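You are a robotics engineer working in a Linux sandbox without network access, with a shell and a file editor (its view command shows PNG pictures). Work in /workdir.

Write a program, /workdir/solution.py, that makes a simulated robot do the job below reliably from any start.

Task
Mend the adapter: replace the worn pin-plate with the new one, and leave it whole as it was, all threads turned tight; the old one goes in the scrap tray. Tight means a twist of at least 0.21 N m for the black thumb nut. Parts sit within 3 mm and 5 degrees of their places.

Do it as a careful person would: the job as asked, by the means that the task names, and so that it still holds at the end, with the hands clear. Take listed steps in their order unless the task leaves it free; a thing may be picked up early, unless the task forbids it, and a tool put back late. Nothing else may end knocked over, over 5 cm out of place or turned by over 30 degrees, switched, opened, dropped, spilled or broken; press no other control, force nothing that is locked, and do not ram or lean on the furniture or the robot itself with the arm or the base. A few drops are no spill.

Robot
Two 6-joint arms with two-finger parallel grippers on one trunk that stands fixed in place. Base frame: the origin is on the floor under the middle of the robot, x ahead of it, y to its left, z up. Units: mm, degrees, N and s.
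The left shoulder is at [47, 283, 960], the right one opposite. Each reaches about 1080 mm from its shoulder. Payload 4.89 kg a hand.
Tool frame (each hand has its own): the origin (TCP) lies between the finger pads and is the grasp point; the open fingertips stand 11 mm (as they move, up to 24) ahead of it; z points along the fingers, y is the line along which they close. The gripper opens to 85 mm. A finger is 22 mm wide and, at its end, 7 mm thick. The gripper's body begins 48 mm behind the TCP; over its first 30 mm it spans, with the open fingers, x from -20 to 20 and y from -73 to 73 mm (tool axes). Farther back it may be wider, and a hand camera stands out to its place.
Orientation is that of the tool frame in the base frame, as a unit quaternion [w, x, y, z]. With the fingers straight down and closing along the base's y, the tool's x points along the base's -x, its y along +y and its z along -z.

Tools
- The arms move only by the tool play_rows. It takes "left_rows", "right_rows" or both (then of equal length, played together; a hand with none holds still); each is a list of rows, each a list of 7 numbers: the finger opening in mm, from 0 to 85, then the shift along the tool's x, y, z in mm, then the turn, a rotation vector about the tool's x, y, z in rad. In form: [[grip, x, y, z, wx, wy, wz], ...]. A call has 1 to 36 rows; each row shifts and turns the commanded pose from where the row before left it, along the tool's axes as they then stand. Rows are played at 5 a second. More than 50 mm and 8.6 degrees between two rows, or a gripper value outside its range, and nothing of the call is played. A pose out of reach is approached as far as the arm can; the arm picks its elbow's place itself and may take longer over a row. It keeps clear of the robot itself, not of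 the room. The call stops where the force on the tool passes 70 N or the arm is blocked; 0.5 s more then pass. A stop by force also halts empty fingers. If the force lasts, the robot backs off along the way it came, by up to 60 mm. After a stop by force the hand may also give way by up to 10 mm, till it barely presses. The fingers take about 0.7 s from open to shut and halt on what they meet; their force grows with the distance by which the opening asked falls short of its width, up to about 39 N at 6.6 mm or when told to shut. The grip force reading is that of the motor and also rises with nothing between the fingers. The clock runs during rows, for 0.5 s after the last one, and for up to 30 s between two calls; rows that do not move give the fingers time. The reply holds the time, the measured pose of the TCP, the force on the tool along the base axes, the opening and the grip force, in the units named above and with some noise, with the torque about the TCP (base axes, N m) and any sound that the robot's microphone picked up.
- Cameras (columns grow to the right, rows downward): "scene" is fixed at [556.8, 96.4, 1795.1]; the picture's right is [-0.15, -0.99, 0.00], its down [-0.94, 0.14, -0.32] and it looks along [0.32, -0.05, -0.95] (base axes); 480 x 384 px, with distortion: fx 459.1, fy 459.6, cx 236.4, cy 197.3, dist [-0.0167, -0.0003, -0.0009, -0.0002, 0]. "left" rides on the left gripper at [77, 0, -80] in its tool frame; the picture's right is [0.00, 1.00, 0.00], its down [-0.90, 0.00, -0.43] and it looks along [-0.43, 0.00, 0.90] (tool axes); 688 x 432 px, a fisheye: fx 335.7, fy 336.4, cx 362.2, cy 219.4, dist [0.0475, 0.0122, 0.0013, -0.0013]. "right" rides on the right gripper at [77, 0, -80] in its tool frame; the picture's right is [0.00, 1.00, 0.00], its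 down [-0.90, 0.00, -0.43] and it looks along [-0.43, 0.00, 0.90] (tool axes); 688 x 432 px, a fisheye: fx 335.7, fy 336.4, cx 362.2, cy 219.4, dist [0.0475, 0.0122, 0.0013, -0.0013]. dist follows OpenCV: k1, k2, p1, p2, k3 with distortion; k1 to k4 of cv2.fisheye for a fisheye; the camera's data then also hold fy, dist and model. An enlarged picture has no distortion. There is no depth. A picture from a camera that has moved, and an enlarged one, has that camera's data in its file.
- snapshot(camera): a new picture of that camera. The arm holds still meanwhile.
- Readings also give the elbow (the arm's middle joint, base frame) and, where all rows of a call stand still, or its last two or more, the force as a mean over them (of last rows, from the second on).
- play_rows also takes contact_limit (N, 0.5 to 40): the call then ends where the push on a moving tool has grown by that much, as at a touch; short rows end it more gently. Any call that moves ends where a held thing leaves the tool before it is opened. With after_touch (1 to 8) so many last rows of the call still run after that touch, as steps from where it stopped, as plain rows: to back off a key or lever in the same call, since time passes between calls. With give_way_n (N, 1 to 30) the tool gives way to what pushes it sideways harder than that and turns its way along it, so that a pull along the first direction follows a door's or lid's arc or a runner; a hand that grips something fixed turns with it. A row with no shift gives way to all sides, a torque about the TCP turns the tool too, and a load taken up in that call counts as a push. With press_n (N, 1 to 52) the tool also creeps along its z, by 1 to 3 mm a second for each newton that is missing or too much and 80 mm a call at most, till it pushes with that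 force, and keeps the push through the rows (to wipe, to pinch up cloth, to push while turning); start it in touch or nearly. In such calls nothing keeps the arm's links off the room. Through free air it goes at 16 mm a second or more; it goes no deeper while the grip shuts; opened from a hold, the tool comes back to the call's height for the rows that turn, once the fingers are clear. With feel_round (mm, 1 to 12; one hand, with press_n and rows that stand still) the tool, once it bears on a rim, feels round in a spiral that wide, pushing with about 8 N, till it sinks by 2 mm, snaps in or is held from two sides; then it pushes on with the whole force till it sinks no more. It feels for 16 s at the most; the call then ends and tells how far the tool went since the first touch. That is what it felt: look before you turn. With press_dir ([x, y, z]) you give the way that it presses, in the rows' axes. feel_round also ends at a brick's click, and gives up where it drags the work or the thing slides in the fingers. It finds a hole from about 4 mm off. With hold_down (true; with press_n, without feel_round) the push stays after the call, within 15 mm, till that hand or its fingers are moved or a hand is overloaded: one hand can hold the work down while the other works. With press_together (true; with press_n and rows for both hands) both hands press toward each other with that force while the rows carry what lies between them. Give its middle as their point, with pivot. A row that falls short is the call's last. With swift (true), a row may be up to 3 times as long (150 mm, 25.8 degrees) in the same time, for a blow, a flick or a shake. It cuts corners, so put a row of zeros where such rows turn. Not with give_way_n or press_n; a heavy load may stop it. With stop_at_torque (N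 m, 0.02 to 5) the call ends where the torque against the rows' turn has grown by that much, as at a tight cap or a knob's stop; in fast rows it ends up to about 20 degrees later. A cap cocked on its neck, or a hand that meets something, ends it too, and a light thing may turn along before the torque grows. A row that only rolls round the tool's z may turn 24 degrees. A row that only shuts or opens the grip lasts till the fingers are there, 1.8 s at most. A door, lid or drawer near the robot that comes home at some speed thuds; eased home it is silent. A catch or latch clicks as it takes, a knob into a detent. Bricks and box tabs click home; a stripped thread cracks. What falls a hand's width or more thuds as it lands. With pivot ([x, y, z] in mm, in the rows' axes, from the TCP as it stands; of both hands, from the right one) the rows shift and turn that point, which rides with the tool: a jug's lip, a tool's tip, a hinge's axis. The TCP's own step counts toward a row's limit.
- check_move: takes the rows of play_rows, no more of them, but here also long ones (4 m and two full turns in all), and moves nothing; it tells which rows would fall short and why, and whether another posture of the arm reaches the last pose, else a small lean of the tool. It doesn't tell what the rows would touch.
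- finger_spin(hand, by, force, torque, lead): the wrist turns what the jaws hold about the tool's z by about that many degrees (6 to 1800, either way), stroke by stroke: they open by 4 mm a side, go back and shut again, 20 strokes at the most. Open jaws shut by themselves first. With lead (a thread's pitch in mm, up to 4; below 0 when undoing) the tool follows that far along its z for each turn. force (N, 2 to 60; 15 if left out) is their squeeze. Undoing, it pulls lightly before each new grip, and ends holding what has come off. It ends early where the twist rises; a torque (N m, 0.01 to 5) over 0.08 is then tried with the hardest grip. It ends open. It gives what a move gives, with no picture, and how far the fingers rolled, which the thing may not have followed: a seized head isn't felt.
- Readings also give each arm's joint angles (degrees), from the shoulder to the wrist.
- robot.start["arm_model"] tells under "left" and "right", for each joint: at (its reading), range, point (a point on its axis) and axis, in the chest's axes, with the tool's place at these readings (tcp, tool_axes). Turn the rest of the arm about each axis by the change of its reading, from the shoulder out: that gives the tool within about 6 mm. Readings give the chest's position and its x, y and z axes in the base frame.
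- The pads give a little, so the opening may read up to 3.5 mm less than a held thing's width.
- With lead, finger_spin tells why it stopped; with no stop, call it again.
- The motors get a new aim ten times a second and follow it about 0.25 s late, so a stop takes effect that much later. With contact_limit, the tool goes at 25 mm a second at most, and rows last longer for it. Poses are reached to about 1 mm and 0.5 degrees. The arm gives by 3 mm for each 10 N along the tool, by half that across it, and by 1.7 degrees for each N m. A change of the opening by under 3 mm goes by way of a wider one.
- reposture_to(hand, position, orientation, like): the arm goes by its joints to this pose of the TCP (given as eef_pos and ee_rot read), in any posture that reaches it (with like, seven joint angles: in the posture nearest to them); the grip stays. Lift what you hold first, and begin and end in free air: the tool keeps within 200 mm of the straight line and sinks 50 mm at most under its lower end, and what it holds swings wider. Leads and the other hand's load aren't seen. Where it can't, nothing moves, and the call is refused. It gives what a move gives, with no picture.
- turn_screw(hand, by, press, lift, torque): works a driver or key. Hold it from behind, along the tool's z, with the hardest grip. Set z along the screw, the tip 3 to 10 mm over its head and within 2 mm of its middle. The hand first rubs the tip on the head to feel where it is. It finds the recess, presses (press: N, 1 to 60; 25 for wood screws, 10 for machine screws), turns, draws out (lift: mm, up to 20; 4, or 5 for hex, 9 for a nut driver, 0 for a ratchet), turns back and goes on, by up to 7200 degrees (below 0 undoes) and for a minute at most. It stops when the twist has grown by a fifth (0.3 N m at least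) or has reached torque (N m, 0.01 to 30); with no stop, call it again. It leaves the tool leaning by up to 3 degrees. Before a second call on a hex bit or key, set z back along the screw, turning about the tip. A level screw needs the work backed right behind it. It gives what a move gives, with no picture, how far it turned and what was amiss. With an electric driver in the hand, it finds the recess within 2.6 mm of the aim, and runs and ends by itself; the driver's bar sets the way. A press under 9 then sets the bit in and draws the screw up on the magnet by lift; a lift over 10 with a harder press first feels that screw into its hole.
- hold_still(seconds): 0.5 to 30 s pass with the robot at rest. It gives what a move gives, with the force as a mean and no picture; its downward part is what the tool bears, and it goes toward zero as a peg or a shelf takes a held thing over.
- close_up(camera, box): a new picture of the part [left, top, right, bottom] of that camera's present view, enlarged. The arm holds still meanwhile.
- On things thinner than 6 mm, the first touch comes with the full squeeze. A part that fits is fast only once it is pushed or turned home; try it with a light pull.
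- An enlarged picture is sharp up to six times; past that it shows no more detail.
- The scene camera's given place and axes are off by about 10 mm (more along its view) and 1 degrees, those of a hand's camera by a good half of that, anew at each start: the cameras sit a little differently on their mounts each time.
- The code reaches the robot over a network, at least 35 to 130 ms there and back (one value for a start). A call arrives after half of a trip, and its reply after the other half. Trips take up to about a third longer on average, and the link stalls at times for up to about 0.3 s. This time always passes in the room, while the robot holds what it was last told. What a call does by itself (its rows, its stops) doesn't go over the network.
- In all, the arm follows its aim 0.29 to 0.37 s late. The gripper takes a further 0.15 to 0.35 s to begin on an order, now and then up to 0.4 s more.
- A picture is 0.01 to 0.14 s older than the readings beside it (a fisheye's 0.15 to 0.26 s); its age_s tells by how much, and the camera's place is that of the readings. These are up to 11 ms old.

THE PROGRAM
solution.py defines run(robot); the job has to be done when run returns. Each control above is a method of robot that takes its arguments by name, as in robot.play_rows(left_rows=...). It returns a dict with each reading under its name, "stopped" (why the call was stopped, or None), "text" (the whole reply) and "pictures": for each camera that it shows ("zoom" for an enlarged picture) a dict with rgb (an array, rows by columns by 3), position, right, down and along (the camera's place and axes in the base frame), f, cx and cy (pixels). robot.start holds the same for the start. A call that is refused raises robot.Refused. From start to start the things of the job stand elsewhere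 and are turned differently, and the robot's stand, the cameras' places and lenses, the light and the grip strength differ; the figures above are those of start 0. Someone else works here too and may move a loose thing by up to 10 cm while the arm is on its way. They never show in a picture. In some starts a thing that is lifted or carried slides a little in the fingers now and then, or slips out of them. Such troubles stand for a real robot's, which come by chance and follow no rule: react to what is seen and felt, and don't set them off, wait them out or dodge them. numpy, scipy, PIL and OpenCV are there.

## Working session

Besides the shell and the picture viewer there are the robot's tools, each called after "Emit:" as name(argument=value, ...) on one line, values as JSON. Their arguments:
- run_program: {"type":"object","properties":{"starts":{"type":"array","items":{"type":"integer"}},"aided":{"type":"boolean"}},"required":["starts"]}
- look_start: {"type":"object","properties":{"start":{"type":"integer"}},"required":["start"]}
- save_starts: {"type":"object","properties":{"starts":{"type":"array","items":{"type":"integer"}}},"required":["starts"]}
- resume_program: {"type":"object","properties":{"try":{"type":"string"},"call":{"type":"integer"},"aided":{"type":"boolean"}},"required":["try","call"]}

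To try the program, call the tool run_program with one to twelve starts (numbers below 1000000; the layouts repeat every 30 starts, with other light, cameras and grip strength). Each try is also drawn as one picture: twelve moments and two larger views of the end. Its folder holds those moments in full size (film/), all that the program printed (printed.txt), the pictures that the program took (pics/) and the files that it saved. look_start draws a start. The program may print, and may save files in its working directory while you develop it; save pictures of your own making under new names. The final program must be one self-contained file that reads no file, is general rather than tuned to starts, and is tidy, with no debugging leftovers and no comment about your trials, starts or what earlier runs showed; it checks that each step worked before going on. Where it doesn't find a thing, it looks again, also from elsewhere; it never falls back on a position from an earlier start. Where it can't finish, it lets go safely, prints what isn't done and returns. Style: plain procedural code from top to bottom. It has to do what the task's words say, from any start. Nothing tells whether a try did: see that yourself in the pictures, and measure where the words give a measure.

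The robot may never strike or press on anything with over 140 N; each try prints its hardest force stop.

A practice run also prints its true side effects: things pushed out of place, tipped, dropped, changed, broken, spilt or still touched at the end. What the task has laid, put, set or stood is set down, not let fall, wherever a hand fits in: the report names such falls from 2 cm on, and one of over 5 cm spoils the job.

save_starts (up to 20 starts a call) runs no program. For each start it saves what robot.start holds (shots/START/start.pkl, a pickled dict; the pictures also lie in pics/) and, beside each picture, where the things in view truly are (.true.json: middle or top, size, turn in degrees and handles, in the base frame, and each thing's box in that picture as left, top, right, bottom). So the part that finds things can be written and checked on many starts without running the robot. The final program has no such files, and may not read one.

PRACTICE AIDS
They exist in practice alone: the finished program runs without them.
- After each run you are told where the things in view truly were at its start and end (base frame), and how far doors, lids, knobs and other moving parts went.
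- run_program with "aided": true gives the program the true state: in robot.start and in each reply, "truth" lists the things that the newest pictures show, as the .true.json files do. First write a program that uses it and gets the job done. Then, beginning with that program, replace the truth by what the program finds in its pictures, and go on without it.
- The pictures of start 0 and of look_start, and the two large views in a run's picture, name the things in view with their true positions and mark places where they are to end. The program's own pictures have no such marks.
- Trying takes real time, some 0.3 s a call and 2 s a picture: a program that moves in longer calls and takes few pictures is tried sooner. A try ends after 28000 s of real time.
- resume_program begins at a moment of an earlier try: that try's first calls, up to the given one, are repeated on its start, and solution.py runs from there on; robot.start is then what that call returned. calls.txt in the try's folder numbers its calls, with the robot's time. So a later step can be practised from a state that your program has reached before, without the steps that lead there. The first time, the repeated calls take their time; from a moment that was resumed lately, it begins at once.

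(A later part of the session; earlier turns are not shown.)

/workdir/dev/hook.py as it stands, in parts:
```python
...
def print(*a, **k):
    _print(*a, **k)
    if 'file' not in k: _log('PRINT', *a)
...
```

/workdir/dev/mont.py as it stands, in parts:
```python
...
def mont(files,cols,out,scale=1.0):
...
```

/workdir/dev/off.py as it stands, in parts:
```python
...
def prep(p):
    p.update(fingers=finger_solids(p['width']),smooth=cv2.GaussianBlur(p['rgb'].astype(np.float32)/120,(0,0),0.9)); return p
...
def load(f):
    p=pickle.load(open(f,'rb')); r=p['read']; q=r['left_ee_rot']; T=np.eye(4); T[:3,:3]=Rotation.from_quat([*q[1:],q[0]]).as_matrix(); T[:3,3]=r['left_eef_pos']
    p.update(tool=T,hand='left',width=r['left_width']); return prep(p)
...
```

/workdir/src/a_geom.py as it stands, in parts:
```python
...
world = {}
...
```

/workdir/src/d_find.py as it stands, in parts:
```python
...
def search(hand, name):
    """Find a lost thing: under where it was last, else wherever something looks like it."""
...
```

```bash
cd /workdir && cat dev/mont.py; cat > dev/xs.py <<'E'
exec(open('dev/off.py').read())
TN = {'base': 'adapter base', 'worn pin-plate': 'worn pin-plate', 'new pin-plate': 'pin-plate', 'guide plate': 'white guide plate', 'board': 'green reference board', 'bridge': 'red hold-down bridge', 'first nut': 'black thumb nut', 'second nut': 'black thumb nut', 'scrap tray': 'scrap tray'}
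def loadx(f):
    d=pickle.load(open(f,'rb'))
    for v in d['views']: v['rgb']=cv2.imdecode(v['png'],1); prep(v)
    world.update(d['world']); return d
E
python - <<'E'
exec(open('dev/xs.py').read())
seen={}
for f in sorted(glob.glob('runs/01[25]*/x*.pkl'),key=lambda f:(f.split('/')[1],int(f.split('/x')[1][:-4]))):
    d=pickle.load(open(f,'rb'))
    tr=[(tuple(t['centre']),t['yaw'],t['tilt']) for t in d['truth'] if t['name']==TN[d['name']] and 'centre' in t]
    seen.setdefault((f.split('/')[1],d['name'],tuple(tr)),[]).append(f.split('/x')[1][:-4])
for k,v in seen.items(): print(k,v[:6],len(v))
print([t for t in d['truth']][:2])
E
```

```text
import sys,cv2,numpy as np
def mont(files,cols,out,scale=1.0):
    ims=[cv2.imread(f) if isinstance(f,str) else f for f in files]
    ims=[cv2.resize(i,None,fx=scale,fy=scale,interpolation=cv2.INTER_AREA if scale<1 else cv2.INTER_CUBIC) for i in ims]
    h=max(i.shape[0] for i in ims);w=max(i.shape[1] for i in ims)
    rows=(len(ims)+cols-1)//cols
    M=np.zeros((rows*h,cols*w,3),np.uint8)
    for k,i in enumerate(ims):
        M[(k//cols)*h:(k//cols)*h+i.shape[0],(k%cols)*w:(k%cols)*w+i.shape[1]]=i
    cv2.imwrite(out,M)
if __name__=='__main__':
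    mont(sys.argv[4:],int(sys.argv[2]),sys.argv[1],float(sys.argv[3]))
('012_start20', 'guide plate', (((885.0, 105.0, 811.0), -90.0, 0),)) ['015'] 1
('012_start20', 'board', (((886.0, 105.0, 819.0), -90.0, 0),)) ['016'] 1
('012_start5', 'first nut', (((728.0, 228.0, 859.0), 170.0, 0), ((789.0, 134.0, 852.0), -9.0, 0))) ['054', '056'] 2
('012_start5', 'first nut', (((786.0, 195.0, 859.0), -160.0, 0), ((885.0, 143.0, 852.0), 20.0, 0))) ['060'] 1
('015_start12', 'first nut', (((747.0, 219.0, 748.0), -97.0, 0), ((835.0, 49.0, 852.0), -90.0, 0))) ['007', '010', '013'] 3
('015_start12', 'first nut', (((666.0, 169.0, 748.0), 132.0, 0), ((835.0, 49.0, 852.0), -90.0, 0))) ['018', '021'] 2
('015_start12', 'bridge', (((835.0, 105.0, 828.0), -90.0, 0),)) ['031'] 1
('015_start12', 'guide plate', (((763.0, 417.0, 760.0), -89.0, 9),)) ['038', '081', '084', '087', '090', '093'] 11
('015_start12', 'board', (((763.0, 419.0, 768.0), -89.0, 9),)) ['040', '042', '044', '046', '048', '050'] 14
('015_start12', 'board', (((776.0, 255.0, 747.0), -90.0, 0),)) ['078'] 1
('015_start13', 'second nut', (((705.0, 305.0, 748.0), -165.0, 0), ((739.0, 340.0, 748.0), -123.0, 0))) ['010', '011', '014', '015', '018'] 5
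('015_start13', 'bridge', (((768.0, 267.0, 756.0), -103.0, 0),)) ['041', '042', '043'] 3
('015_start13', 'worn pin-plate', (((802.0, -109.0, 786.0), -86.0, 0),)) ['063'] 1
('015_start15', 'first nut', (((772.0, 210.0, 756.0), 104.0, 133), ((835.0, 49.0, 852.0), -90.0, 0))) ['007'] 1
('015_start15', 'bridge', (((835.0, 105.0, 828.0), -90.0, 0),)) ['026', '149'] 2
('015_start19', 'bridge', (((766.0, 173.0, 756.0), -91.0, 0),)) ['013', '014', '015', '016', '019'] 5
('015_start19', 'new pin-plate', (((842.0, 173.0, 794.0), -46.0, 18),)) ['029'] 1
('015_start19', 'bridge', (((838.0, 153.0, 794.0), -87.0, 180),)) ['043', '045', '047', '049', '051', '053'] 13
('015_start21', 'guide plate', (((906.0, 258.0, 769.0), -92.0, 17),)) ['016'] 1
('015_start21', 'board', (((906.0, 261.0, 776.0), -93.0, 17),)) ['018', '019', '020', '021', '023', '024'] 56
('015_start21', 'board', (((905.0, 258.0, 776.0), -93.0, 17),)) ['093', '094', '095', '096', '097', '098'] 101
('015_start21', 'board', (((907.0, 258.0, 776.0), -92.0, 17),)) ['221', '222', '225', '226'] 4
('015_start21', 'board', (((907.0, 257.0, 776.0), -92.0, 17),)) ['229', '230', '231', '232', '233', '234'] 16
('015_start21', 'board', (((907.0, 257.0, 777.0), -92.0, 17),)) ['249', '250', '251', '252', '253', '254'] 16
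('015_start21', 'board', (((905.0, 247.0, 778.0), -93.0, 19),)) ['269', '270', '271', '273', '274', '275'] 41
('015_start21', 'board', (((905.0, 246.0, 778.0), -93.0, 19),)) ['327', '328', '330', '331', '333', '334'] 204
('015_start22', 'guide plate', (((794.0, 62.0, 749.0), -95.0, 0),)) ['016'] 1
('015_start22', 'board', (((794.0, 63.0, 757.0), -95.0, 0),)) ['018', '019', '021', '023', '025', '027'] 185
('015_start23', 'worn pin-plate', (((835.0, 49.0, 789.0), -91.0, 0),)) ['019'] 1
('015_start23', 'bridge', (((881.0, 106.0, 866.0), -92.0, 12),)) ['033'] 1
('015_start23', 'worn pin-plate', (((878.0, -188.0, 755.0), -89.0, 0),)) ['053'] 1
('015_start6', 'second nut', (((705.0, 205.0, 748.0), -157.0, 0), ((747.0, 50.0, 748.0), -175.0, 180))) ['010', '011'] 2
('015_start6', 'second nut', (((705.0, 205.0, 748.0), -157.0, 0), ((695.0, 293.0, 755.0), 0.0, 90))) ['016'] 1
('015_start6', 'guide plate', (((710.0, -4.0, 749.0), -90.0, 0),)) ['025'] 1
('015_start6', 'board', (((710.0, -4.0, 757.0), -90.0, 0),)) ['027', '029', '031', '033', '035', '037'] 6
('015_start7', 'worn pin-plate', (((683.0, -73.0, 751.0), -90.0, 0),)) ['019'] 1
('015_start7', 'first nut', (((718.0, 204.0, 748.0), 146.0, 180), ((835.0, 49.0, 852.0), -45.0, 0))) ['043', '044', '047', '048'] 4
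('015_start7', 'first nut', (((715.0, 311.0, 748.0), 83.0, 180), ((835.0, 49.0, 852.0), -45.0, 0))) ['055'] 1
('015_start7', 'first nut', ()) ['091', '094', '097', '100'] 4
('015_start8', 'first nut', (((712.0, 248.0, 748.0), -158.0, 0), ((835.0, 49.0, 852.0), -90.0, 0))) ['007', '010', '014'] 3
('015_start8', 'first nut', (((705.0, 154.0, 748.0), 77.0, 0), ((835.0, 49.0, 852.0), -90.0, 0))) ['020'] 1
('015_start8', 'guide plate', (((721.0, 52.0, 749.0), -90.0, 0),)) ['032'] 1
('015_start8', 'board', (((720.0, 52.0, 757.0), -90.0, 0),)) ['034', '035', '037', '039', '041', '042'] 30
[{'name': 'pin-plate', 'centre': [795.0, 421.0, 751.0], 'size': [140.0, 50.0, 22.0], 'yaw': 105.0, 'tilt': 0, 'foot_top_z': [740.0, 762.0]}, {'name': 'white guide plate', 'centre': [721.0, 52.0, 749.0], 'size': [140.0, 54.0, 18.0], 'yaw': -90.0, 'tilt': 0, 'foot_top_z': [740.0, 758.0]}]
```

```bash
cd /workdir && python - <<'E'
exec(open('dev/xs.py').read())
ims=[]
for f,i in (('15/x026',0),('19/x043',0),('21/x016',0),('22/x016',2),('12/x038',0),('7/x048',0)):
    d=loadx(f'runs/015_start{f}.pkl'); ims.append(bgr(d['views'][i]))
mont(ims,2,'dev/m1.png')
E
```

```text
(no output)
```

View /workdir/dev/m1.png

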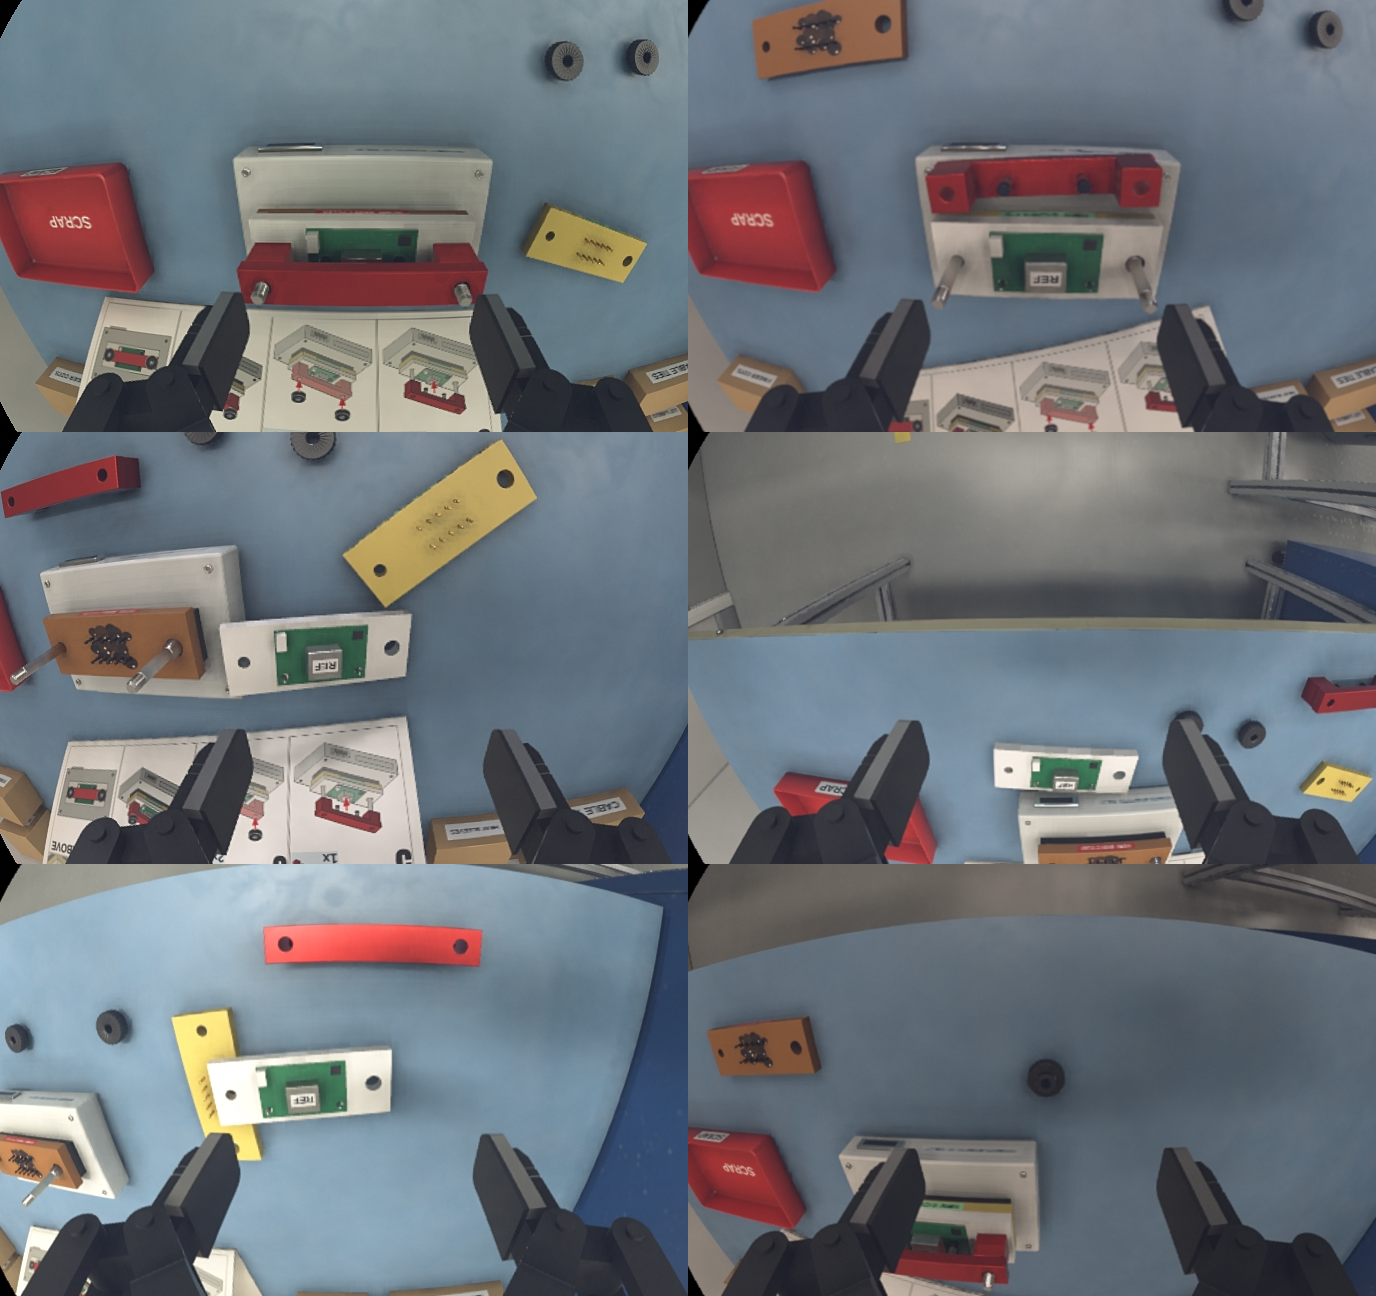

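```bash
cd /workdir && grep -m1 -B32 -A3 "passed its limit" runs/015_start8/log.txt | grep -v "examine" | sed 's/  */ /g; s/,//g' | cut -c1-190; echo; grep -m1 -B22 -A3 "no room" runs/015_start6/log.txt | sed 's/  */ /g; s/,//g' | cut -c1-170
```

```text
 706 1462.2 FIT 091 measure_held board 0.41 1 [868.42 272.28 813.68 -36.63 105.43 128.13] d [-0.61 0.02 -1.78 0.03 -0.31 -0.02] ([867.0 285.0 807.0] 177.0 46)
 706 1462.2 FIT 092 measure_held board 0.78 30 [868.21 280.88 810.87 -15.71 120.31 104.63] d [-3.43 -0.21 6.81 0.07 -0.92 -0.04] ([867.0 285.0 807.0] 177.0 46)
 708 1467.8 travel park l 16 [913.1 381.1 834.0] [90. 30.7 0.1] q -87.7 F [0.6 -0.5 0.3] Mz 0.0 w 24.3
 709 1467.8 FIT 093 measure_held board 0.69 1 [ 914.48 389.51 814.32 -13.21 -120.95 77.36] d [-0.58 -0.17 -0.19 0.07 -0.52 -0.04] ([914.0 394.0 812.0] 177.0 47)
 709 1467.8 FIT 094 measure_held board 0.77 30 [914.47 389.73 814.16 -89.07 -7.75 -80.2 ] d [-0.73 -0.19 0.03 0.05 0.61 -0.03] ([914.0 394.0 812.0] 177.0 47)
 711 1474.8 travel park l 21 [670.7 514.4 835.3] [90.1 30.3 0.1] q -101.6 F [0.4 0.0 0.0] Mz 0.02 w 24.3
 712 1474.8 FIT 095 measure_held board 0.80 1 [ 672.06 522.93 815.2 -12.32 -121.47 78.22] d [-0.19 0. 0.07 -0.02 -0.69 0.02] ([671.0 527.0 813.0] 177.0 47)
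 714 1479.2 travel park l 14 [888.5 478.3 834.7] [90.1 30.3 0.1] q -95.6 F [1.6 -0.2 0.0] Mz -0.03 w 24.3
 715 1479.2 FIT 096 measure_held board 0.60 1 [ 889.87 486.6 814.46 -7.59 -124.33 82.82] d [-0.14 0.01 -0.23 -0.01 -0.35 0. ] ([889.0 491.0 812.0] 177.0 47)
 715 1479.2 FIT 097 measure_held board 0.77 30 [ 889.92 486.67 813.99 -20.56 -116.44 69.77] d [-0.61 0.06 -0.15 -0. 0.23 -0.01] ([889.0 491.0 812.0] 177.0 47)
 717 1484.8 travel park l 14 [679.0 499.0 833.5] [90. 30.7 -0.5] q -99.9 F [0.2 0.2 -0.6] Mz -0.01 w 24.3
 718 1484.8 FIT 098 measure_held board 0.65 1 [680.68 507.54 812.84 -54.13 89.24 152.01] d [-0.02 0.03 0.02 -0.02 -0.35 0.01] ([680.0 512.0 811.0] 177.0 47)
 718 1484.8 FIT 099 measure_held board 0.77 30 [680.76 507.08 812.15 -85.29 3.51 -95.27] d [-0.71 0.11 -0.44 0. 4.53 -0.01] ([680.0 512.0 811.0] 177.0 47)
 719 1484.8 PRINT Trying again: there is no room on the bench for the board.
 720 1489.7 travel park l 12 [820.9 568.1 837.3] [90.2 25.8 0.3] q -104.6 F [1.1 0.5 0.0] Mz -0.02 w 24.3
 721 1489.7 FIT 100 measure_held board 0.77 1 [ 822.36 574.19 815.24 -18.52 -118.03 71.93] d [-0.08 -0.01 -0.14 0.04 -0.44 -0.02] ([821.0 579.0 814.0] 177.0 42)
 723 1498.0 travel park l 34 [703.1 -104.2 833.2] [89.9 26.6 0.1] q -51.0 F [0.2 0.9 -0.4] Mz 0.02 w 24.1
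 724 1498.0 FIT 101 measure_held board 0.72 1 [ 704.57 -97.55 810.5 -3.05 -129.22 87.3 ] d [-0.73 -0.06 0.26 -0.04 -3.26 0.03] ([703.0 -93.0 810.0] 179.0 43)
 724 1498.0 FIT 102 measure_held board 0.74 30 [ 704.7 -98.12 810.49 -20.24 -116.96 70.38] d [-0.74 0.07 -0.32 -0.05 -0.52 0.02] ([703.0 -93.0 810.0] 179.0 43)
 726 1501.4 travel park l 35 [700.9 -102.7 912.0] [89.8 26.7 -0.2] q -51.0 F [-0.1 0.0 0.3] Mz 0.01 w 24.1
 727 1501.4 FIT 103 measure_held board 0.74 1 [702.59 -96.64 889.43 -5.5 125.31 95.02] d [ 0.12 -0.01 -0.05 -0.04 -0.26 0.02] ([701.0 -91.0 888.0] 179.0 43)
 727 1501.4 FIT 104 measure_held board 0.74 30 [702.66 -96.76 888.45 -11.61 121.72 100.93] d [-0.85 0.06 -0.17 -0.08 0.11 0.03] ([701.0 -91.0 888.0] 179.0 43)
 729 1511.2 move set_down l 36 [694.6 255.1 910.4] [89.8 26.7 -0.3] q -76.7 F [0.0 0.2 -0.1] Mz -0.02 w 24.1
 730 1519.2 move set_down l 36 [691.2 604.8 908.5] [89.8 26.7 -0.3] q -111.4 F [-0.5 -0.5 -0.2] Mz 0.0 w 24.1
 731 1520.2 move set_down l 1 [691.2 604.8 908.5] [89.8 26.7 -0.3] q -111.4 F [0.7 0.3 1.0] Mz -0.02 w 24.1
 732 1526.5 move lower l 28 [691.6 603.2 806.1] [89.8 26.7 -0.3] q -111.2 F [0.1 1.2 -0.4] Mz -0.01 w 24.1
 733 1532.0 move lower l 23 [692.1 604.3 785.8] [89.7 26.8 -0.3] q -111.3 F [0.2 0.2 0.4] Mz -0.01 w 24.1
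 734 1533.7 set_grip release l 3 [692.0 604.2 785.8] [89.8 26.7 -0.3] q -111.3 F [-0.3 0.1 0.3] Mz 0.01 w 32.8
 735 1535.5 move release l 5 [691.1 604.1 810.5] [89.8 26.7 -0.3] q -111.3 F [-0.2 1.1 0.1] Mz 0.02 w 32.8
 736 1541.1 travel hover l 24 [836.5 105.8 931.1] [180.1 -0.2 -0.2] q 12.9 F [-0.3 0.7 0.0] Mz 0.0 w 32.8
 737 1541.1 FIT 105 adopt base 0.96 1 [835.19 104.54 740.43 0. 0. 90.26] d [-0.6 0.14 0. 0. 0. 0.04] ([833.0 105.0 798.0] -90.0 0)
 742 1550.7 PRINT Trying again: the left arm stopped: stopped in row 7 (left hand): the force on the tool passed its limit at 91 N (the readings are from after the stop); the commanded pose 
 743 1557.1 travel hover l 26 [836.8 104.2 936.8] [180.2 -0.5 0.1] q 12.9 F [0.2 0.0 0.4] Mz 0.01 w 85.4 stops so far: 1 the hardest at 91 N
 744 1557.1 FIT 106 adopt base 0.91 1 [835.13 105.18 740.43 0. 0. 90.26] d [ 0.64 0.05 0. 0. 0. -0. ] ([833.0 105.0 798.0] -90.0 0)

 340 705.5 travel hover l 22 [716.8 -5.5 806.3] [90.6 -0. 7.8] q -67.4 F [-0.1 0.0 0.0] Mz -0.01 w 32.8
 341 705.5 FIT 038 adopt guide plate 0.65 2 [708.42 -3.96 744.19 -0.09 11.12 89.98] d [ 0.05 0.1 -0.02 0. -0.05 -0.23] ([710.0 -4.0 749.0] -90.0 0)
 342 705.5 FIT 039 adopt board 0.62 1 [708.12 -3.63 751.13 -0.05 7.77 89.54] d [ 0.54 1.47 -0.2 0. -0.05 -0.4 ] ([710.0 -4.0 757.0] -90.0 0)
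 343 707.3 move align l 3 [713.9 -3.9 799.1] [89.4 0.2 7.8] q -68.5 F [0.5 -0.3 0.0] Mz 0.01 w 32.8
 344 709.8 move reach_round l 9 [713.0 -2.7 778.5] [89.4 -0.5 7.9] q -68.8 F [-0.6 -0.7 -0.5] Mz 0.0 w 32.8
 345 711.1 move align l 3 [713.9 -3.4 780.0] [89.4 0.2 7.8] q -68.5 F [-1.1 -0.1 -0.8] Mz 0.04 w 32.8
 346 713.0 set_grip close_on l 3 [713.9 -3.3 780.0] [89.4 0.2 7.8] q -68.5 F [0.7 0.5 0.1] Mz 0.01 w 23.0
 347 714.9 move lower l 6 [713.7 -3.6 794.0] [89.4 0.2 7.8] q -68.5 F [0.3 0.6 0.2] Mz 0.01 w 23.0
 348 719.9 travel park l 21 [792.1 232.0 808.7] [90.4 0. -0.2] q -85.4 F [0.1 -0.1 0.0] Mz 0.02 w 23.0
 349 719.9 FIT 040 measure_held board 0.73 1 [791.02 231.2 777.96 -0.32 -0.18 89.22] d [-0.33 -0.64 -1.36 -0. 0.07 -1.26] ([791.0 231.0 785.0] -89.0 8)
 349 719.9 FIT 041 measure_held board 0.75 30 [791.05 231.16 777.91 -0.48 -0.18 89.22] d [-0.38 -0.66 -1.41 0. 0.22 -1.26] ([791.0 231.0 785.0] -89.0 8)
 351 725.1 travel park l 12 [893.9 228.4 809.2] [89.8 0.6 -0. ] q -85.9 F [0.1 0.5 -0.3] Mz 0.02 w 23.0
 352 725.1 FIT 042 measure_held board 0.65 1 [892.82 227.79 777.97 0.24 -0.02 88.1 ] d [-0.13 -0.07 -0.44 -0. -0.07 -0.55] ([892.0 228.0 786.0] -90.0 8)
 352 725.1 FIT 043 measure_held board 0.69 30 [892.87 227.81 778.17 -1.22 0.02 88.38] d [-0.11 -0.13 -0.23 -0. 1.39 -0.27] ([892.0 228.0 786.0] -90.0 8)
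 354 730.1 travel park l 11 [782.9 250.4 809.8] [89.8 1.9 0.2] q -86.7 F [0.2 0.7 0.6] Mz 0.0 w 23.0
 355 730.1 FIT 044 measure_held board 0.70 1 [781.68 250.16 778.27 0.71 0.26 88. ] d [-0.32 0.05 -0.5 0.02 -0.72 -0.39] ([781.0 250.0 786.0] -90.0 7)
 355 730.1 FIT 045 measure_held board 0.71 30 [781.68 249.96 778.21 -0.18 0.29 88.05] d [-0.51 0.05 -0.57 0.03 0.18 -0.34] ([781.0 250.0 786.0] -90.0 7)
 357 734.9 travel park l 10 [869.5 240.1 815.2] [90.3 2.2 -0.1] q -85.7 F [0.1 0.1 1.3] Mz 0.01 w 22.5
 358 734.9 FIT 046 measure_held board 0.73 1 [868.35 239.82 783.3 0.75 -0.03 88.29] d [-0.01 0.11 -0.3 0.02 -0.61 -0.24] ([868.0 240.0 792.0] -90.0 8)
 358 734.9 FIT 047 measure_held board 0.73 30 [868.38 240. 783.79 0.35 -0.03 88.4 ] d [ 0.17 0.08 0.19 0.02 -0.21 -0.13] ([868.0 240.0 792.0] -90.0 8)
 360 741.1 travel park l 17 [643.4 201.9 809.2] [89.8 1.8 -0.2] q -81.3 F [0.2 0.0 0.1] Mz 0.01 w 22.5
 361 741.1 FIT 048 measure_held board 0.75 1 [642.25 201.52 777.5 0.62 -0.1 87.7 ] d [-0.06 0.07 -0.29 0.02 -0.67 -0.21] ([642.0 202.0 786.0] -90.0 8)
 362 741.1 PRINT Trying again: there is no room on the bench for the board.
 363 745.8 travel park l 16 [705.5 479.7 809.5] [90.2 1.4 -0.1] q -106.6 F [0.9 0.1 -0.4] Mz 0.0 w 22.5
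 364 745.8 FIT 049 measure_held board 0.81 1 [704.26 479.17 777.66 0.44 -0.03 87.88] d [ 0.07 0.05 -0.15 0.01 -0.22 -0.14] ([704.0 479.0 786.0] -90.0 8)
 366 749.2 travel park l 10 [806.3 518.4 812.8] [90.1 0.6 -0.1] q -107.4 F [0.0 -0.1 0.0] Mz 0.0 w 22.5
```

```bash
cd /workdir && sed -n '/^73[4-9]/p;/^74[0-4]/p' runs/015_start8/calls.txt | cut -c1-300; grep -A14 "^ 744" runs/015_start8/log.txt | sed 's/  */ /g; s/,//g' | cut -c1-170; ls runs/015_start8/film | head -20; ls runs/015_start8/pics | tail -3
```

```text
734 1533.7 s play_rows
735 1535.5 s play_rows
736 1541.1 s play_rows
737 1541.2 s close_up
738 1541.5 s check_move
739 1547.7 s play_rows
740 1547.8 s snapshot
741 1548.2 s check_move
742 1550.7 s play_rows
743 1557.1 s play_rows
744 1557.3 s close_up
 744 1557.1 FIT 106 adopt base 0.91 1 [835.13 105.18 740.43 0. 0. 90.26] d [ 0.64 0.05 0. 0. 0. -0. ] ([833.0 105.0 798.0] -90.0 0)
 746 1563.1 travel examine l 24 [662.6 610.7 908.3] [180.1 -0.2 0.1] q -29.7 F [-0.1 -0.5 0.9] Mz -0.02 w 85.4 stops so far: 1 the hardest at 91 N
 749 1566.1 travel examine l 11 [658.6 661.6 910.0] [180. 2.2 -0. ] q -33.3 F [0.7 -5.5 0.7] Mz -0.05 w 76.2 stops so far: 2 the hardest at 119 N stopped in row 7 (left h
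 749 1566.1 PRINT Trying again: the left arm stopped: stopped in row 7 (left hand): the force on the tool passed its limit at 119 N (the readings are from after the stop)
 750 1572.7 travel hover l 26 [834.3 104.6 940.4] [180.2 -0.8 0.1] q 12.9 F [0.3 -0.7 0.1] Mz 0.03 w 85.4 stops so far: 2 the hardest at 119 N
 751 1572.7 FIT 107 adopt base 0.95 1 [835.18 105.03 740.43 0. 0. 90.3 ] d [-0.14 -0.05 0. 0. 0. 0.04] ([833.0 105.0 798.0] -90.0 0)
 753 1578.8 travel examine l 24 [664.3 612.3 907.0] [179.5 -0.2 0. ] q -30.3 F [0.2 -0.2 0.3] Mz -0.02 w 85.4 stops so far: 2 the hardest at 119 N
 756 1581.8 travel examine l 11 [659.9 661.7 910.6] [180. 1.9 0. ] q -33.4 F [-0.1 -5.2 2.4] Mz 0.05 w 75.6 stops so far: 3 the hardest at 119 N stopped in row 7 (left ha
 756 1581.8 PRINT Trying again: the left arm stopped: stopped in row 7 (left hand): the force on the tool passed its limit at 83 N (the readings are from after the stop);
 757 1588.3 travel hover l 26 [834.8 104.1 938.6] [179.7 -0.8 0.1] q 12.4 F [-0.5 -1.1 -0.1] Mz 0.03 w 85.3 stops so far: 3 the hardest at 119 N
 758 1588.3 FIT 108 adopt base 0.92 1 [835.11 105.09 740.43 0. 0. 90.22] d [ 0.06 0.07 0. 0. 0. -0.09] ([833.0 105.0 798.0] -90.0 0)
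 760 1594.2 travel examine l 24 [660.7 611.0 909.3] [180.2 -0.2 -0.1] q -29.8 F [0.1 -0.2 -0.2] Mz 0.02 w 85.3 stops so far: 3 the hardest at 119 N
 763 1597.3 travel examine l 11 [657.1 661.4 910.5] [180. 1.9 -0.2] q -33.5 F [0.5 -4.4 1.4] Mz 0.02 w 76.1 stops so far: 4 the hardest at 119 N stopped in row 7 (left ha
 763 1597.3 PRINT Trying again: the left arm stopped: stopped in row 7 (left hand): the force on the tool passed its limit at 98 N (the readings are from after the stop);
 764 1603.7 travel hover l 26 [835.1 103.0 937.1] [180.2 -0.8 -0. ] q 13.0 F [0.1 0.3 0.3] Mz 0.01 w 85.4 stops so far: 4 the hardest at 119 N
00_0s.png
01_51s.png
02_102s.png
03_164s.png
04_268s.png
05_426s.png
06_594s.png
07_793s.png
08_985s.png
09_1215s.png
10_1503s.png
11_1788s.png
908_zoom.png
911_left.json
911_left.png
```

View /workdir/runs/015_start8/film.png

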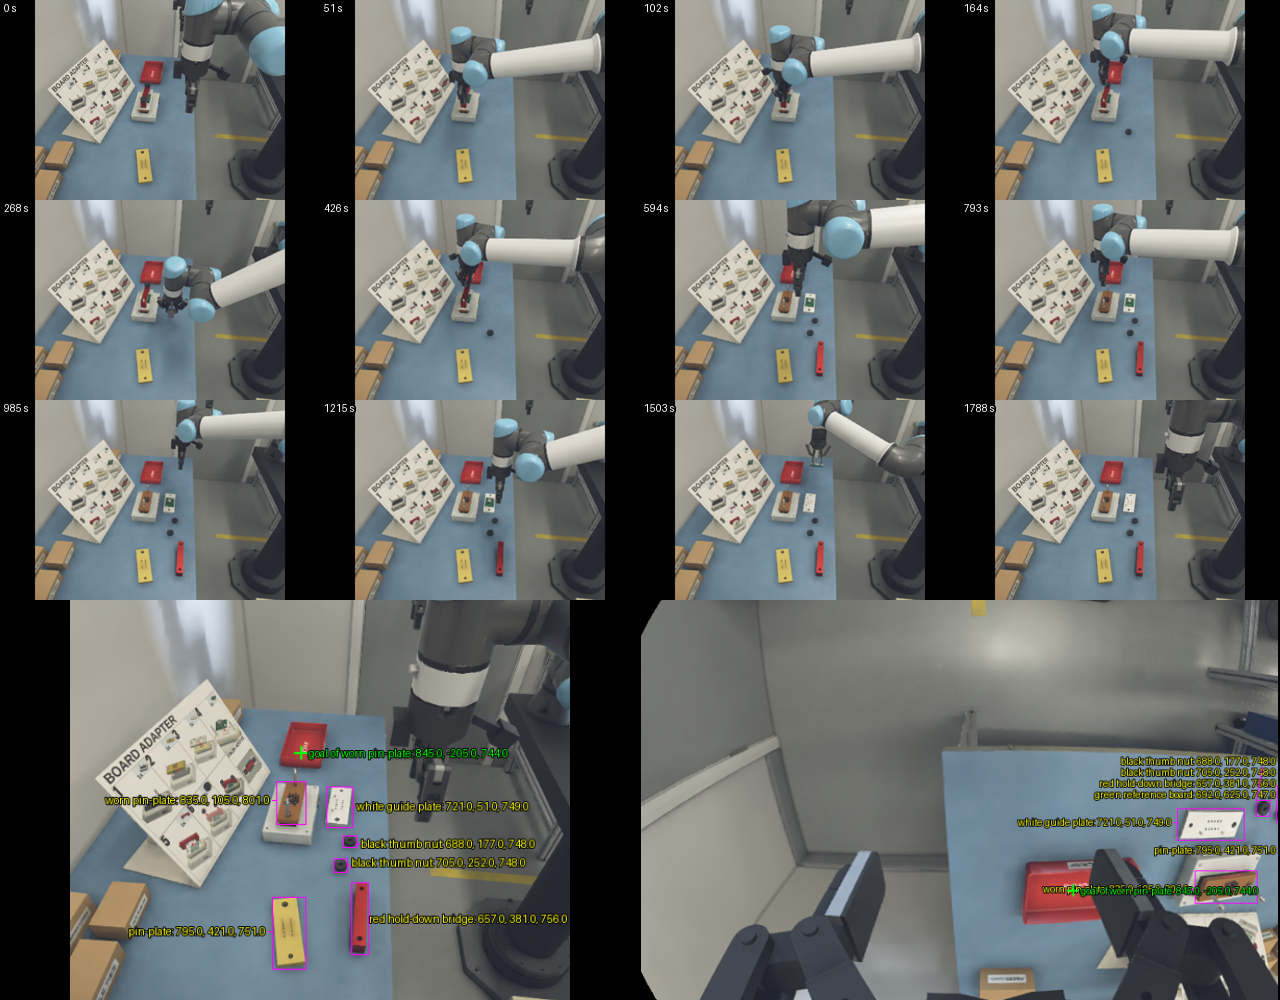

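```bash
cd /workdir && grep -E "^ 72[3-9] " runs/015_start8/log.txt | grep -v FIT | sed 's/  */ /g; s/,//g' | cut -c1-600; cat runs/015*/log.txt | grep -oE " w [0-9.]+ .+" | sed 's/ w [0-9.]* //; s/[0-9.]\+/N/g; s/-N/N/g' | sort | uniq -c | sort -rn | cut -c1-260 | head -20
```

```text
 723 1498.0 travel park l 34 [703.1 -104.2 833.2] [89.9 26.6 0.1] q -51.0 F [0.2 0.9 -0.4] Mz 0.02 w 24.1
 726 1501.4 travel park l 35 [700.9 -102.7 912.0] [89.8 26.7 -0.2] q -51.0 F [-0.1 0.0 0.3] Mz 0.01 w 24.1
 729 1511.2 move set_down l 36 [694.6 255.1 910.4] [89.8 26.7 -0.3] q -76.7 F [0.0 0.2 -0.1] Mz -0.02 w 24.1
     68 stopped in row N (left hand): the force on the tool changed by as much as was asked; the commanded pose now lies on the row's line, as far along as the tool got
     32 stops so far: N, the hardest at N N
     16 stops so far: N, the hardest at N N stopped in row N (left hand): the force on the tool passed its limit at N N (the readings are from after the stop); the commanded pose is now the measured one
      9 the left tool went since the first touch: [N, N, N] stopped in row N (left hand): it sank and bears again, or is held from two sides; the commanded pose is now the measured one
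      8 heard: thud
      6 stopped in row N (left hand): the torque grew by the amount asked; the commanded pose is now the measured one
      3 the left tool went since the first touch: [N, N, N]
      2 stopped in row N (left hand): the held thing left the tool; the commanded pose is now the measured one
      1 stopped in row N (right hand): the force on the tool changed by as much as was asked; the commanded pose now lies on the row's line, as far along as the tool got
      1 heard: thud stopped in row N (left hand): the held thing left the tool; the commanded pose is now the measured one
```

```bash
cd /workdir && for s in 7 13 19 23; do echo == $s; grep -E "STEP (7|8|10|11|12) |slide_on|on_thread" runs/015_start$s/log.txt | awk '/STEP 7/{p=1} p' | sed 's/  */ /g; s/,//g; s/the left tool went since the first touch://; s/stopped in row 3 (left hand)://; s/; the comm.*//; s/ q [-0-9.]*//; s/slide_on fit l 3//;s/move on_thread l 3/pull/' | cut -d' ' -f4- | cut -c1-140; done
```

```text
== 7
STEP 7 bring left new pin-plate wall 746
feel_down slide_on l 3 [834.8 106.0 815.2] [270. 0.9 -0.2] F [-0.4 0.5 4.2] Mz -0.11 w 50.1  [-0.7 -0.7 -52.7]
STEP 8 bring left guide plate wall 809
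feel_down slide_on l 3 [833.6 104.8 834.6] [91.8 -1.4 -1.5] F [-1.5 -0.4 -1.4] Mz -0.02 w 54.0  [-2.2 -0.7 -31.9]  it sank and bears again o
feel_down slide_on l 3 [834.7 105.3 824.1] [89.4 -0. -0.3] F [0.3 -0.4 2.1] Mz 0.08 w 54.0  [0.3 0.1 0.0]  it sank and bears again or is hel
STEP 10 bring left bridge wall 956
feel_down slide_on l 3 [834.7 103.3 856.8] [90.6 -0.1 -0.6] F [0.2 0.3 -0.8] Mz -0.01 w 24.1  [-0.8 -1.1 -32.5]  it sank and bears again or 
STEP 11 bring left second nut wall 1032
pull [835.4 49.1 878.7] [-3.9 -0.2 -0.1] F [-1.9 -4.1 1.9] Mz 0.04 w 29.7
pull [835.4 49.1 878.7] [-3.8 -0.3 -0.1] F [0.1 -2.2 -1.9] Mz 0.0 w 29.7
pull [835.4 49.2 878.7] [-3.7 -0.5 -0.1] F [0.8 -3.3 -5.8] Mz -0.04 w 29.7
pull [835.4 49.2 878.7] [-3.7 -0.5 0. ] F [-0.9 -4.0 -3.1] Mz 0.03 w 29.7
STEP 12 bring left first nut wall 1271
feel_down slide_on l 3 [835.4 161.2 878.2] [338.3 -0.3 0.3] F [0.0 1.0 -0.2] Mz -0.04 w 28.5  [-0.1 1.2 -3.4]  it sank and bears again or is
pull [835.7 161.0 877.1] [ 4.2 -0.3 0.1] F [4.9 -3.9 -0.7] Mz 0.02 w 28.5
pull [835.7 161.0 877.1] [ 4.2 -0.4 0.2] F [4.6 -2.6 -2.2] Mz -0.05 w 28.5
pull [835.7 161.0 877.1] [ 4.2 -0.4 0.2] F [6.0 -2.6 -6.0] Mz -0.04 w 28.5
pull [835.7 161.0 877.1] [ 4.2 -0.4 0.2] F [4.6 -1.6 -4.3] Mz -0.02 w 28.5
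== 13
STEP 7 bring left new pin-plate wall 906
feel_down slide_on l 3 [835.2 158.0 813.2] [269.5 -0.5 0.2] F [0.3 -1.5 0.1] Mz 0.0 w 50.0  [0.2 2.3 -0.4]  it sank and bears again or is he
STEP 8 bring left guide plate wall 992
STEP 10 bring left bridge wall 1081
feel_down slide_on l 3 [835.4 155.8 857.1] [270.2 -0.7 -0.2] F [0.4 0.5 0.7] Mz 0.02 w 23.9  [-0.2 0.1 -32.4]  it sank and bears again or is
STEP 11 bring left second nut wall 1361
feel_down slide_on l 3 [835.2 99.0 879.4] [333.3 0.3 0.3] F [-1.2 1.3 -1.9] Mz -0.04 w 29.7  [-0.5 0.8 -3.2]  it sank and bears again or is 
pull [835.1 99.0 878.2] [-0.2 0.2 0.1] F [0.1 -0.1 -0.2] Mz 0.0 w 29.7
pull [835.1 99.0 878.2] [-0.2 0.2 0.1] F [-0.4 -0.2 -2.8] Mz -0.04 w 29.7
pull [835.2 99.0 878.2] [-0.2 0.2 0.1] F [-0.2 -0.2 -7.3] Mz 0.0 w 29.7
pull [835.2 99.0 878.2] [-0.2 0.2 0.1] F [-0.9 0.5 -5.5] Mz -0.04 w 29.7
STEP 12 bring left first nut wall 1567
feel_down slide_on l 3 [835.7 210.9 879.1] [341.4 -0. 0. ] F [0.2 -1.6 0.9] Mz 0.01 w 28.6  [-2.0 1.0 -3.8]  it sank and bears again or is h
pull [835.8 211.1 877.9] [7.6 0. 0. ] F [0.5 -1.0 -0.4] Mz -0.02 w 28.6
pull [835.8 211.1 877.9] [ 7.6 -0. 0.1] F [0.5 -0.6 -1.6] Mz -0.02 w 28.6
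pull [835.8 211.1 877.9] [ 7.6 -0. 0.1] F [-0.5 0.5 -8.3] Mz 0.0 w 28.6
pull [835.8 211.1 877.9] [ 7.6 -0. 0.1] F [-1.3 0.3 -6.5] Mz -0.01 w 28.6
== 19
STEP 7 bring left new pin-plate wall 913
feel_down slide_on l 3 [885.2 175.2 816.9] [90.2 1.4 0.2] F [0.6 0.5 3.9] Mz -0.06 w 50.3  [0.1 -1.1 -51.3]
STEP 8 bring left guide plate wall 1066
feel_down slide_on l 3 [886.2 154.2 833.8] [88.9 1.1 -0.1] F [-0.1 1.2 0.7] Mz -0.01 w 54.2  [-0.1 -0.1 -32.4]  it sank and bears again or i
STEP 10 bring left bridge wall 1147
== 23
STEP 7 bring left new pin-plate wall 789
feel_down slide_on l 3 [884.9 104.5 816.0] [269.8 1.9 -0.9] F [-0.7 0.5 3.2] Mz -0.08 w 50.1  [-0.6 -0.9 -51.6]
STEP 8 bring left guide plate wall 841
STEP 10 bring left bridge wall 947
STEP 11 bring left second nut wall 1085
pull [885.2 48.9 877.9] [-2.6 0.1 0.1] F [0.6 -4.6 0.6] Mz 0.02 w 29.9
pull [885.2 48.9 877.9] [-2.6 0.1 0.1] F [0.2 -4.1 -1.4] Mz 0.06 w 29.9
pull [885.2 48.9 877.9] [-2.6 0.1 0.2] F [-0.6 -4.2 -1.9] Mz 0.03 w 29.9
pull [885.3 48.9 877.9] [-2.7 0.1 0.3] F [-2.8 -2.4 -5.6] Mz 0.0 w 29.9
pull [885.3 48.8 877.9] [-2.7 0.2 0.3] F [-2.1 -2.8 -5.1] Mz 0.02 w 29.9
STEP 12 bring left first nut wall 1327
pull [884.8 160.9 877.2] [ 4.6 0. -0.5] F [-0.8 0.3 0.3] Mz 0.0 w 29.2
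pull [884.9 160.9 877.2] [ 4.7 0.1 -0.3] F [-0.5 1.5 -4.5] Mz -0.03 w 29.2
pull [884.9 160.9 877.2] [ 4.7 0.2 -0.2] F [-0.8 -0.4 -0.8] Mz 0.0 w 29.2
```

```bash
cd /workdir && sed -n '/^72[2-9]/p' runs/015_start8/calls.txt | cut -c1-300; grep -c . runs/015_start8/calls.txt; python - <<'E'
import re,glob
# calls that took far less time than their rows need, without a stop
for f in sorted(glob.glob('runs/01[25]*/log.txt')):
    last=0
    for l in open(f):
        t=float(l.split()[1]); m=re.search(r' [lr] (\d+) \[',l)
        if m and 'stopped' not in l and t-last<int(m[1])*0.2-0.1: print(f,round(t-last,1),l[:170].rstrip())
        last=t
E
```

```text
722 1490.0 s snapshot
723 1498.0 s play_rows
724 1498.2 s close_up
725 1499.3 s snapshot
726 1501.4 s play_rows
727 1501.5 s close_up
728 1502.6 s snapshot
729 1511.2 s play_rows
849
runs/015_start15/log.txt 5.5  196  439.5    travel hover l 28 [873.2, 80.1, 990.7] [179.9   0.3  -0.3] q 14.0 F [0.0, 1.5, 0.0] Mz -0.02 w 34.8
runs/015_start15/log.txt 1.6  198  441.1    travel hover l 20 [873.6, 77.7, 990.0] [179.9   0.2  -0.5] q 14.1 F [0.2, -0.1, -0.8] Mz 0.01 w 34.8
runs/015_start15/log.txt 5.7  222  492.9    travel hover l 30 [873.4, 88.7, 998.3] [180.    0.   -0.2] q 13.4 F [-0.4, 0.3, 0.0] Mz -0.01 w 85.4
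runs/015_start15/log.txt 5.2  526 1196.8    travel hover l 30 [873.6, 88.5, 997.9] [180.1   0.2  -0.3] q 13.5 F [0.2, 0.2, 0.2] Mz 0.02 w 85.4
runs/015_start15/log.txt 5.6  562 1280.2    travel hover l 30 [877.8, 94.7, 996.4] [179.9  -0.   -0.3] q 12.8 F [-0.4, 0.0, 0.2] Mz 0.02 w 85.4
runs/015_start8/log.txt 3.4  726 1501.4    travel park l 35 [700.9, -102.7, 912.0] [89.8 26.7 -0.2] q -51.0 F [-0.1, 0.0, 0.3] Mz 0.01 w 24.1
```

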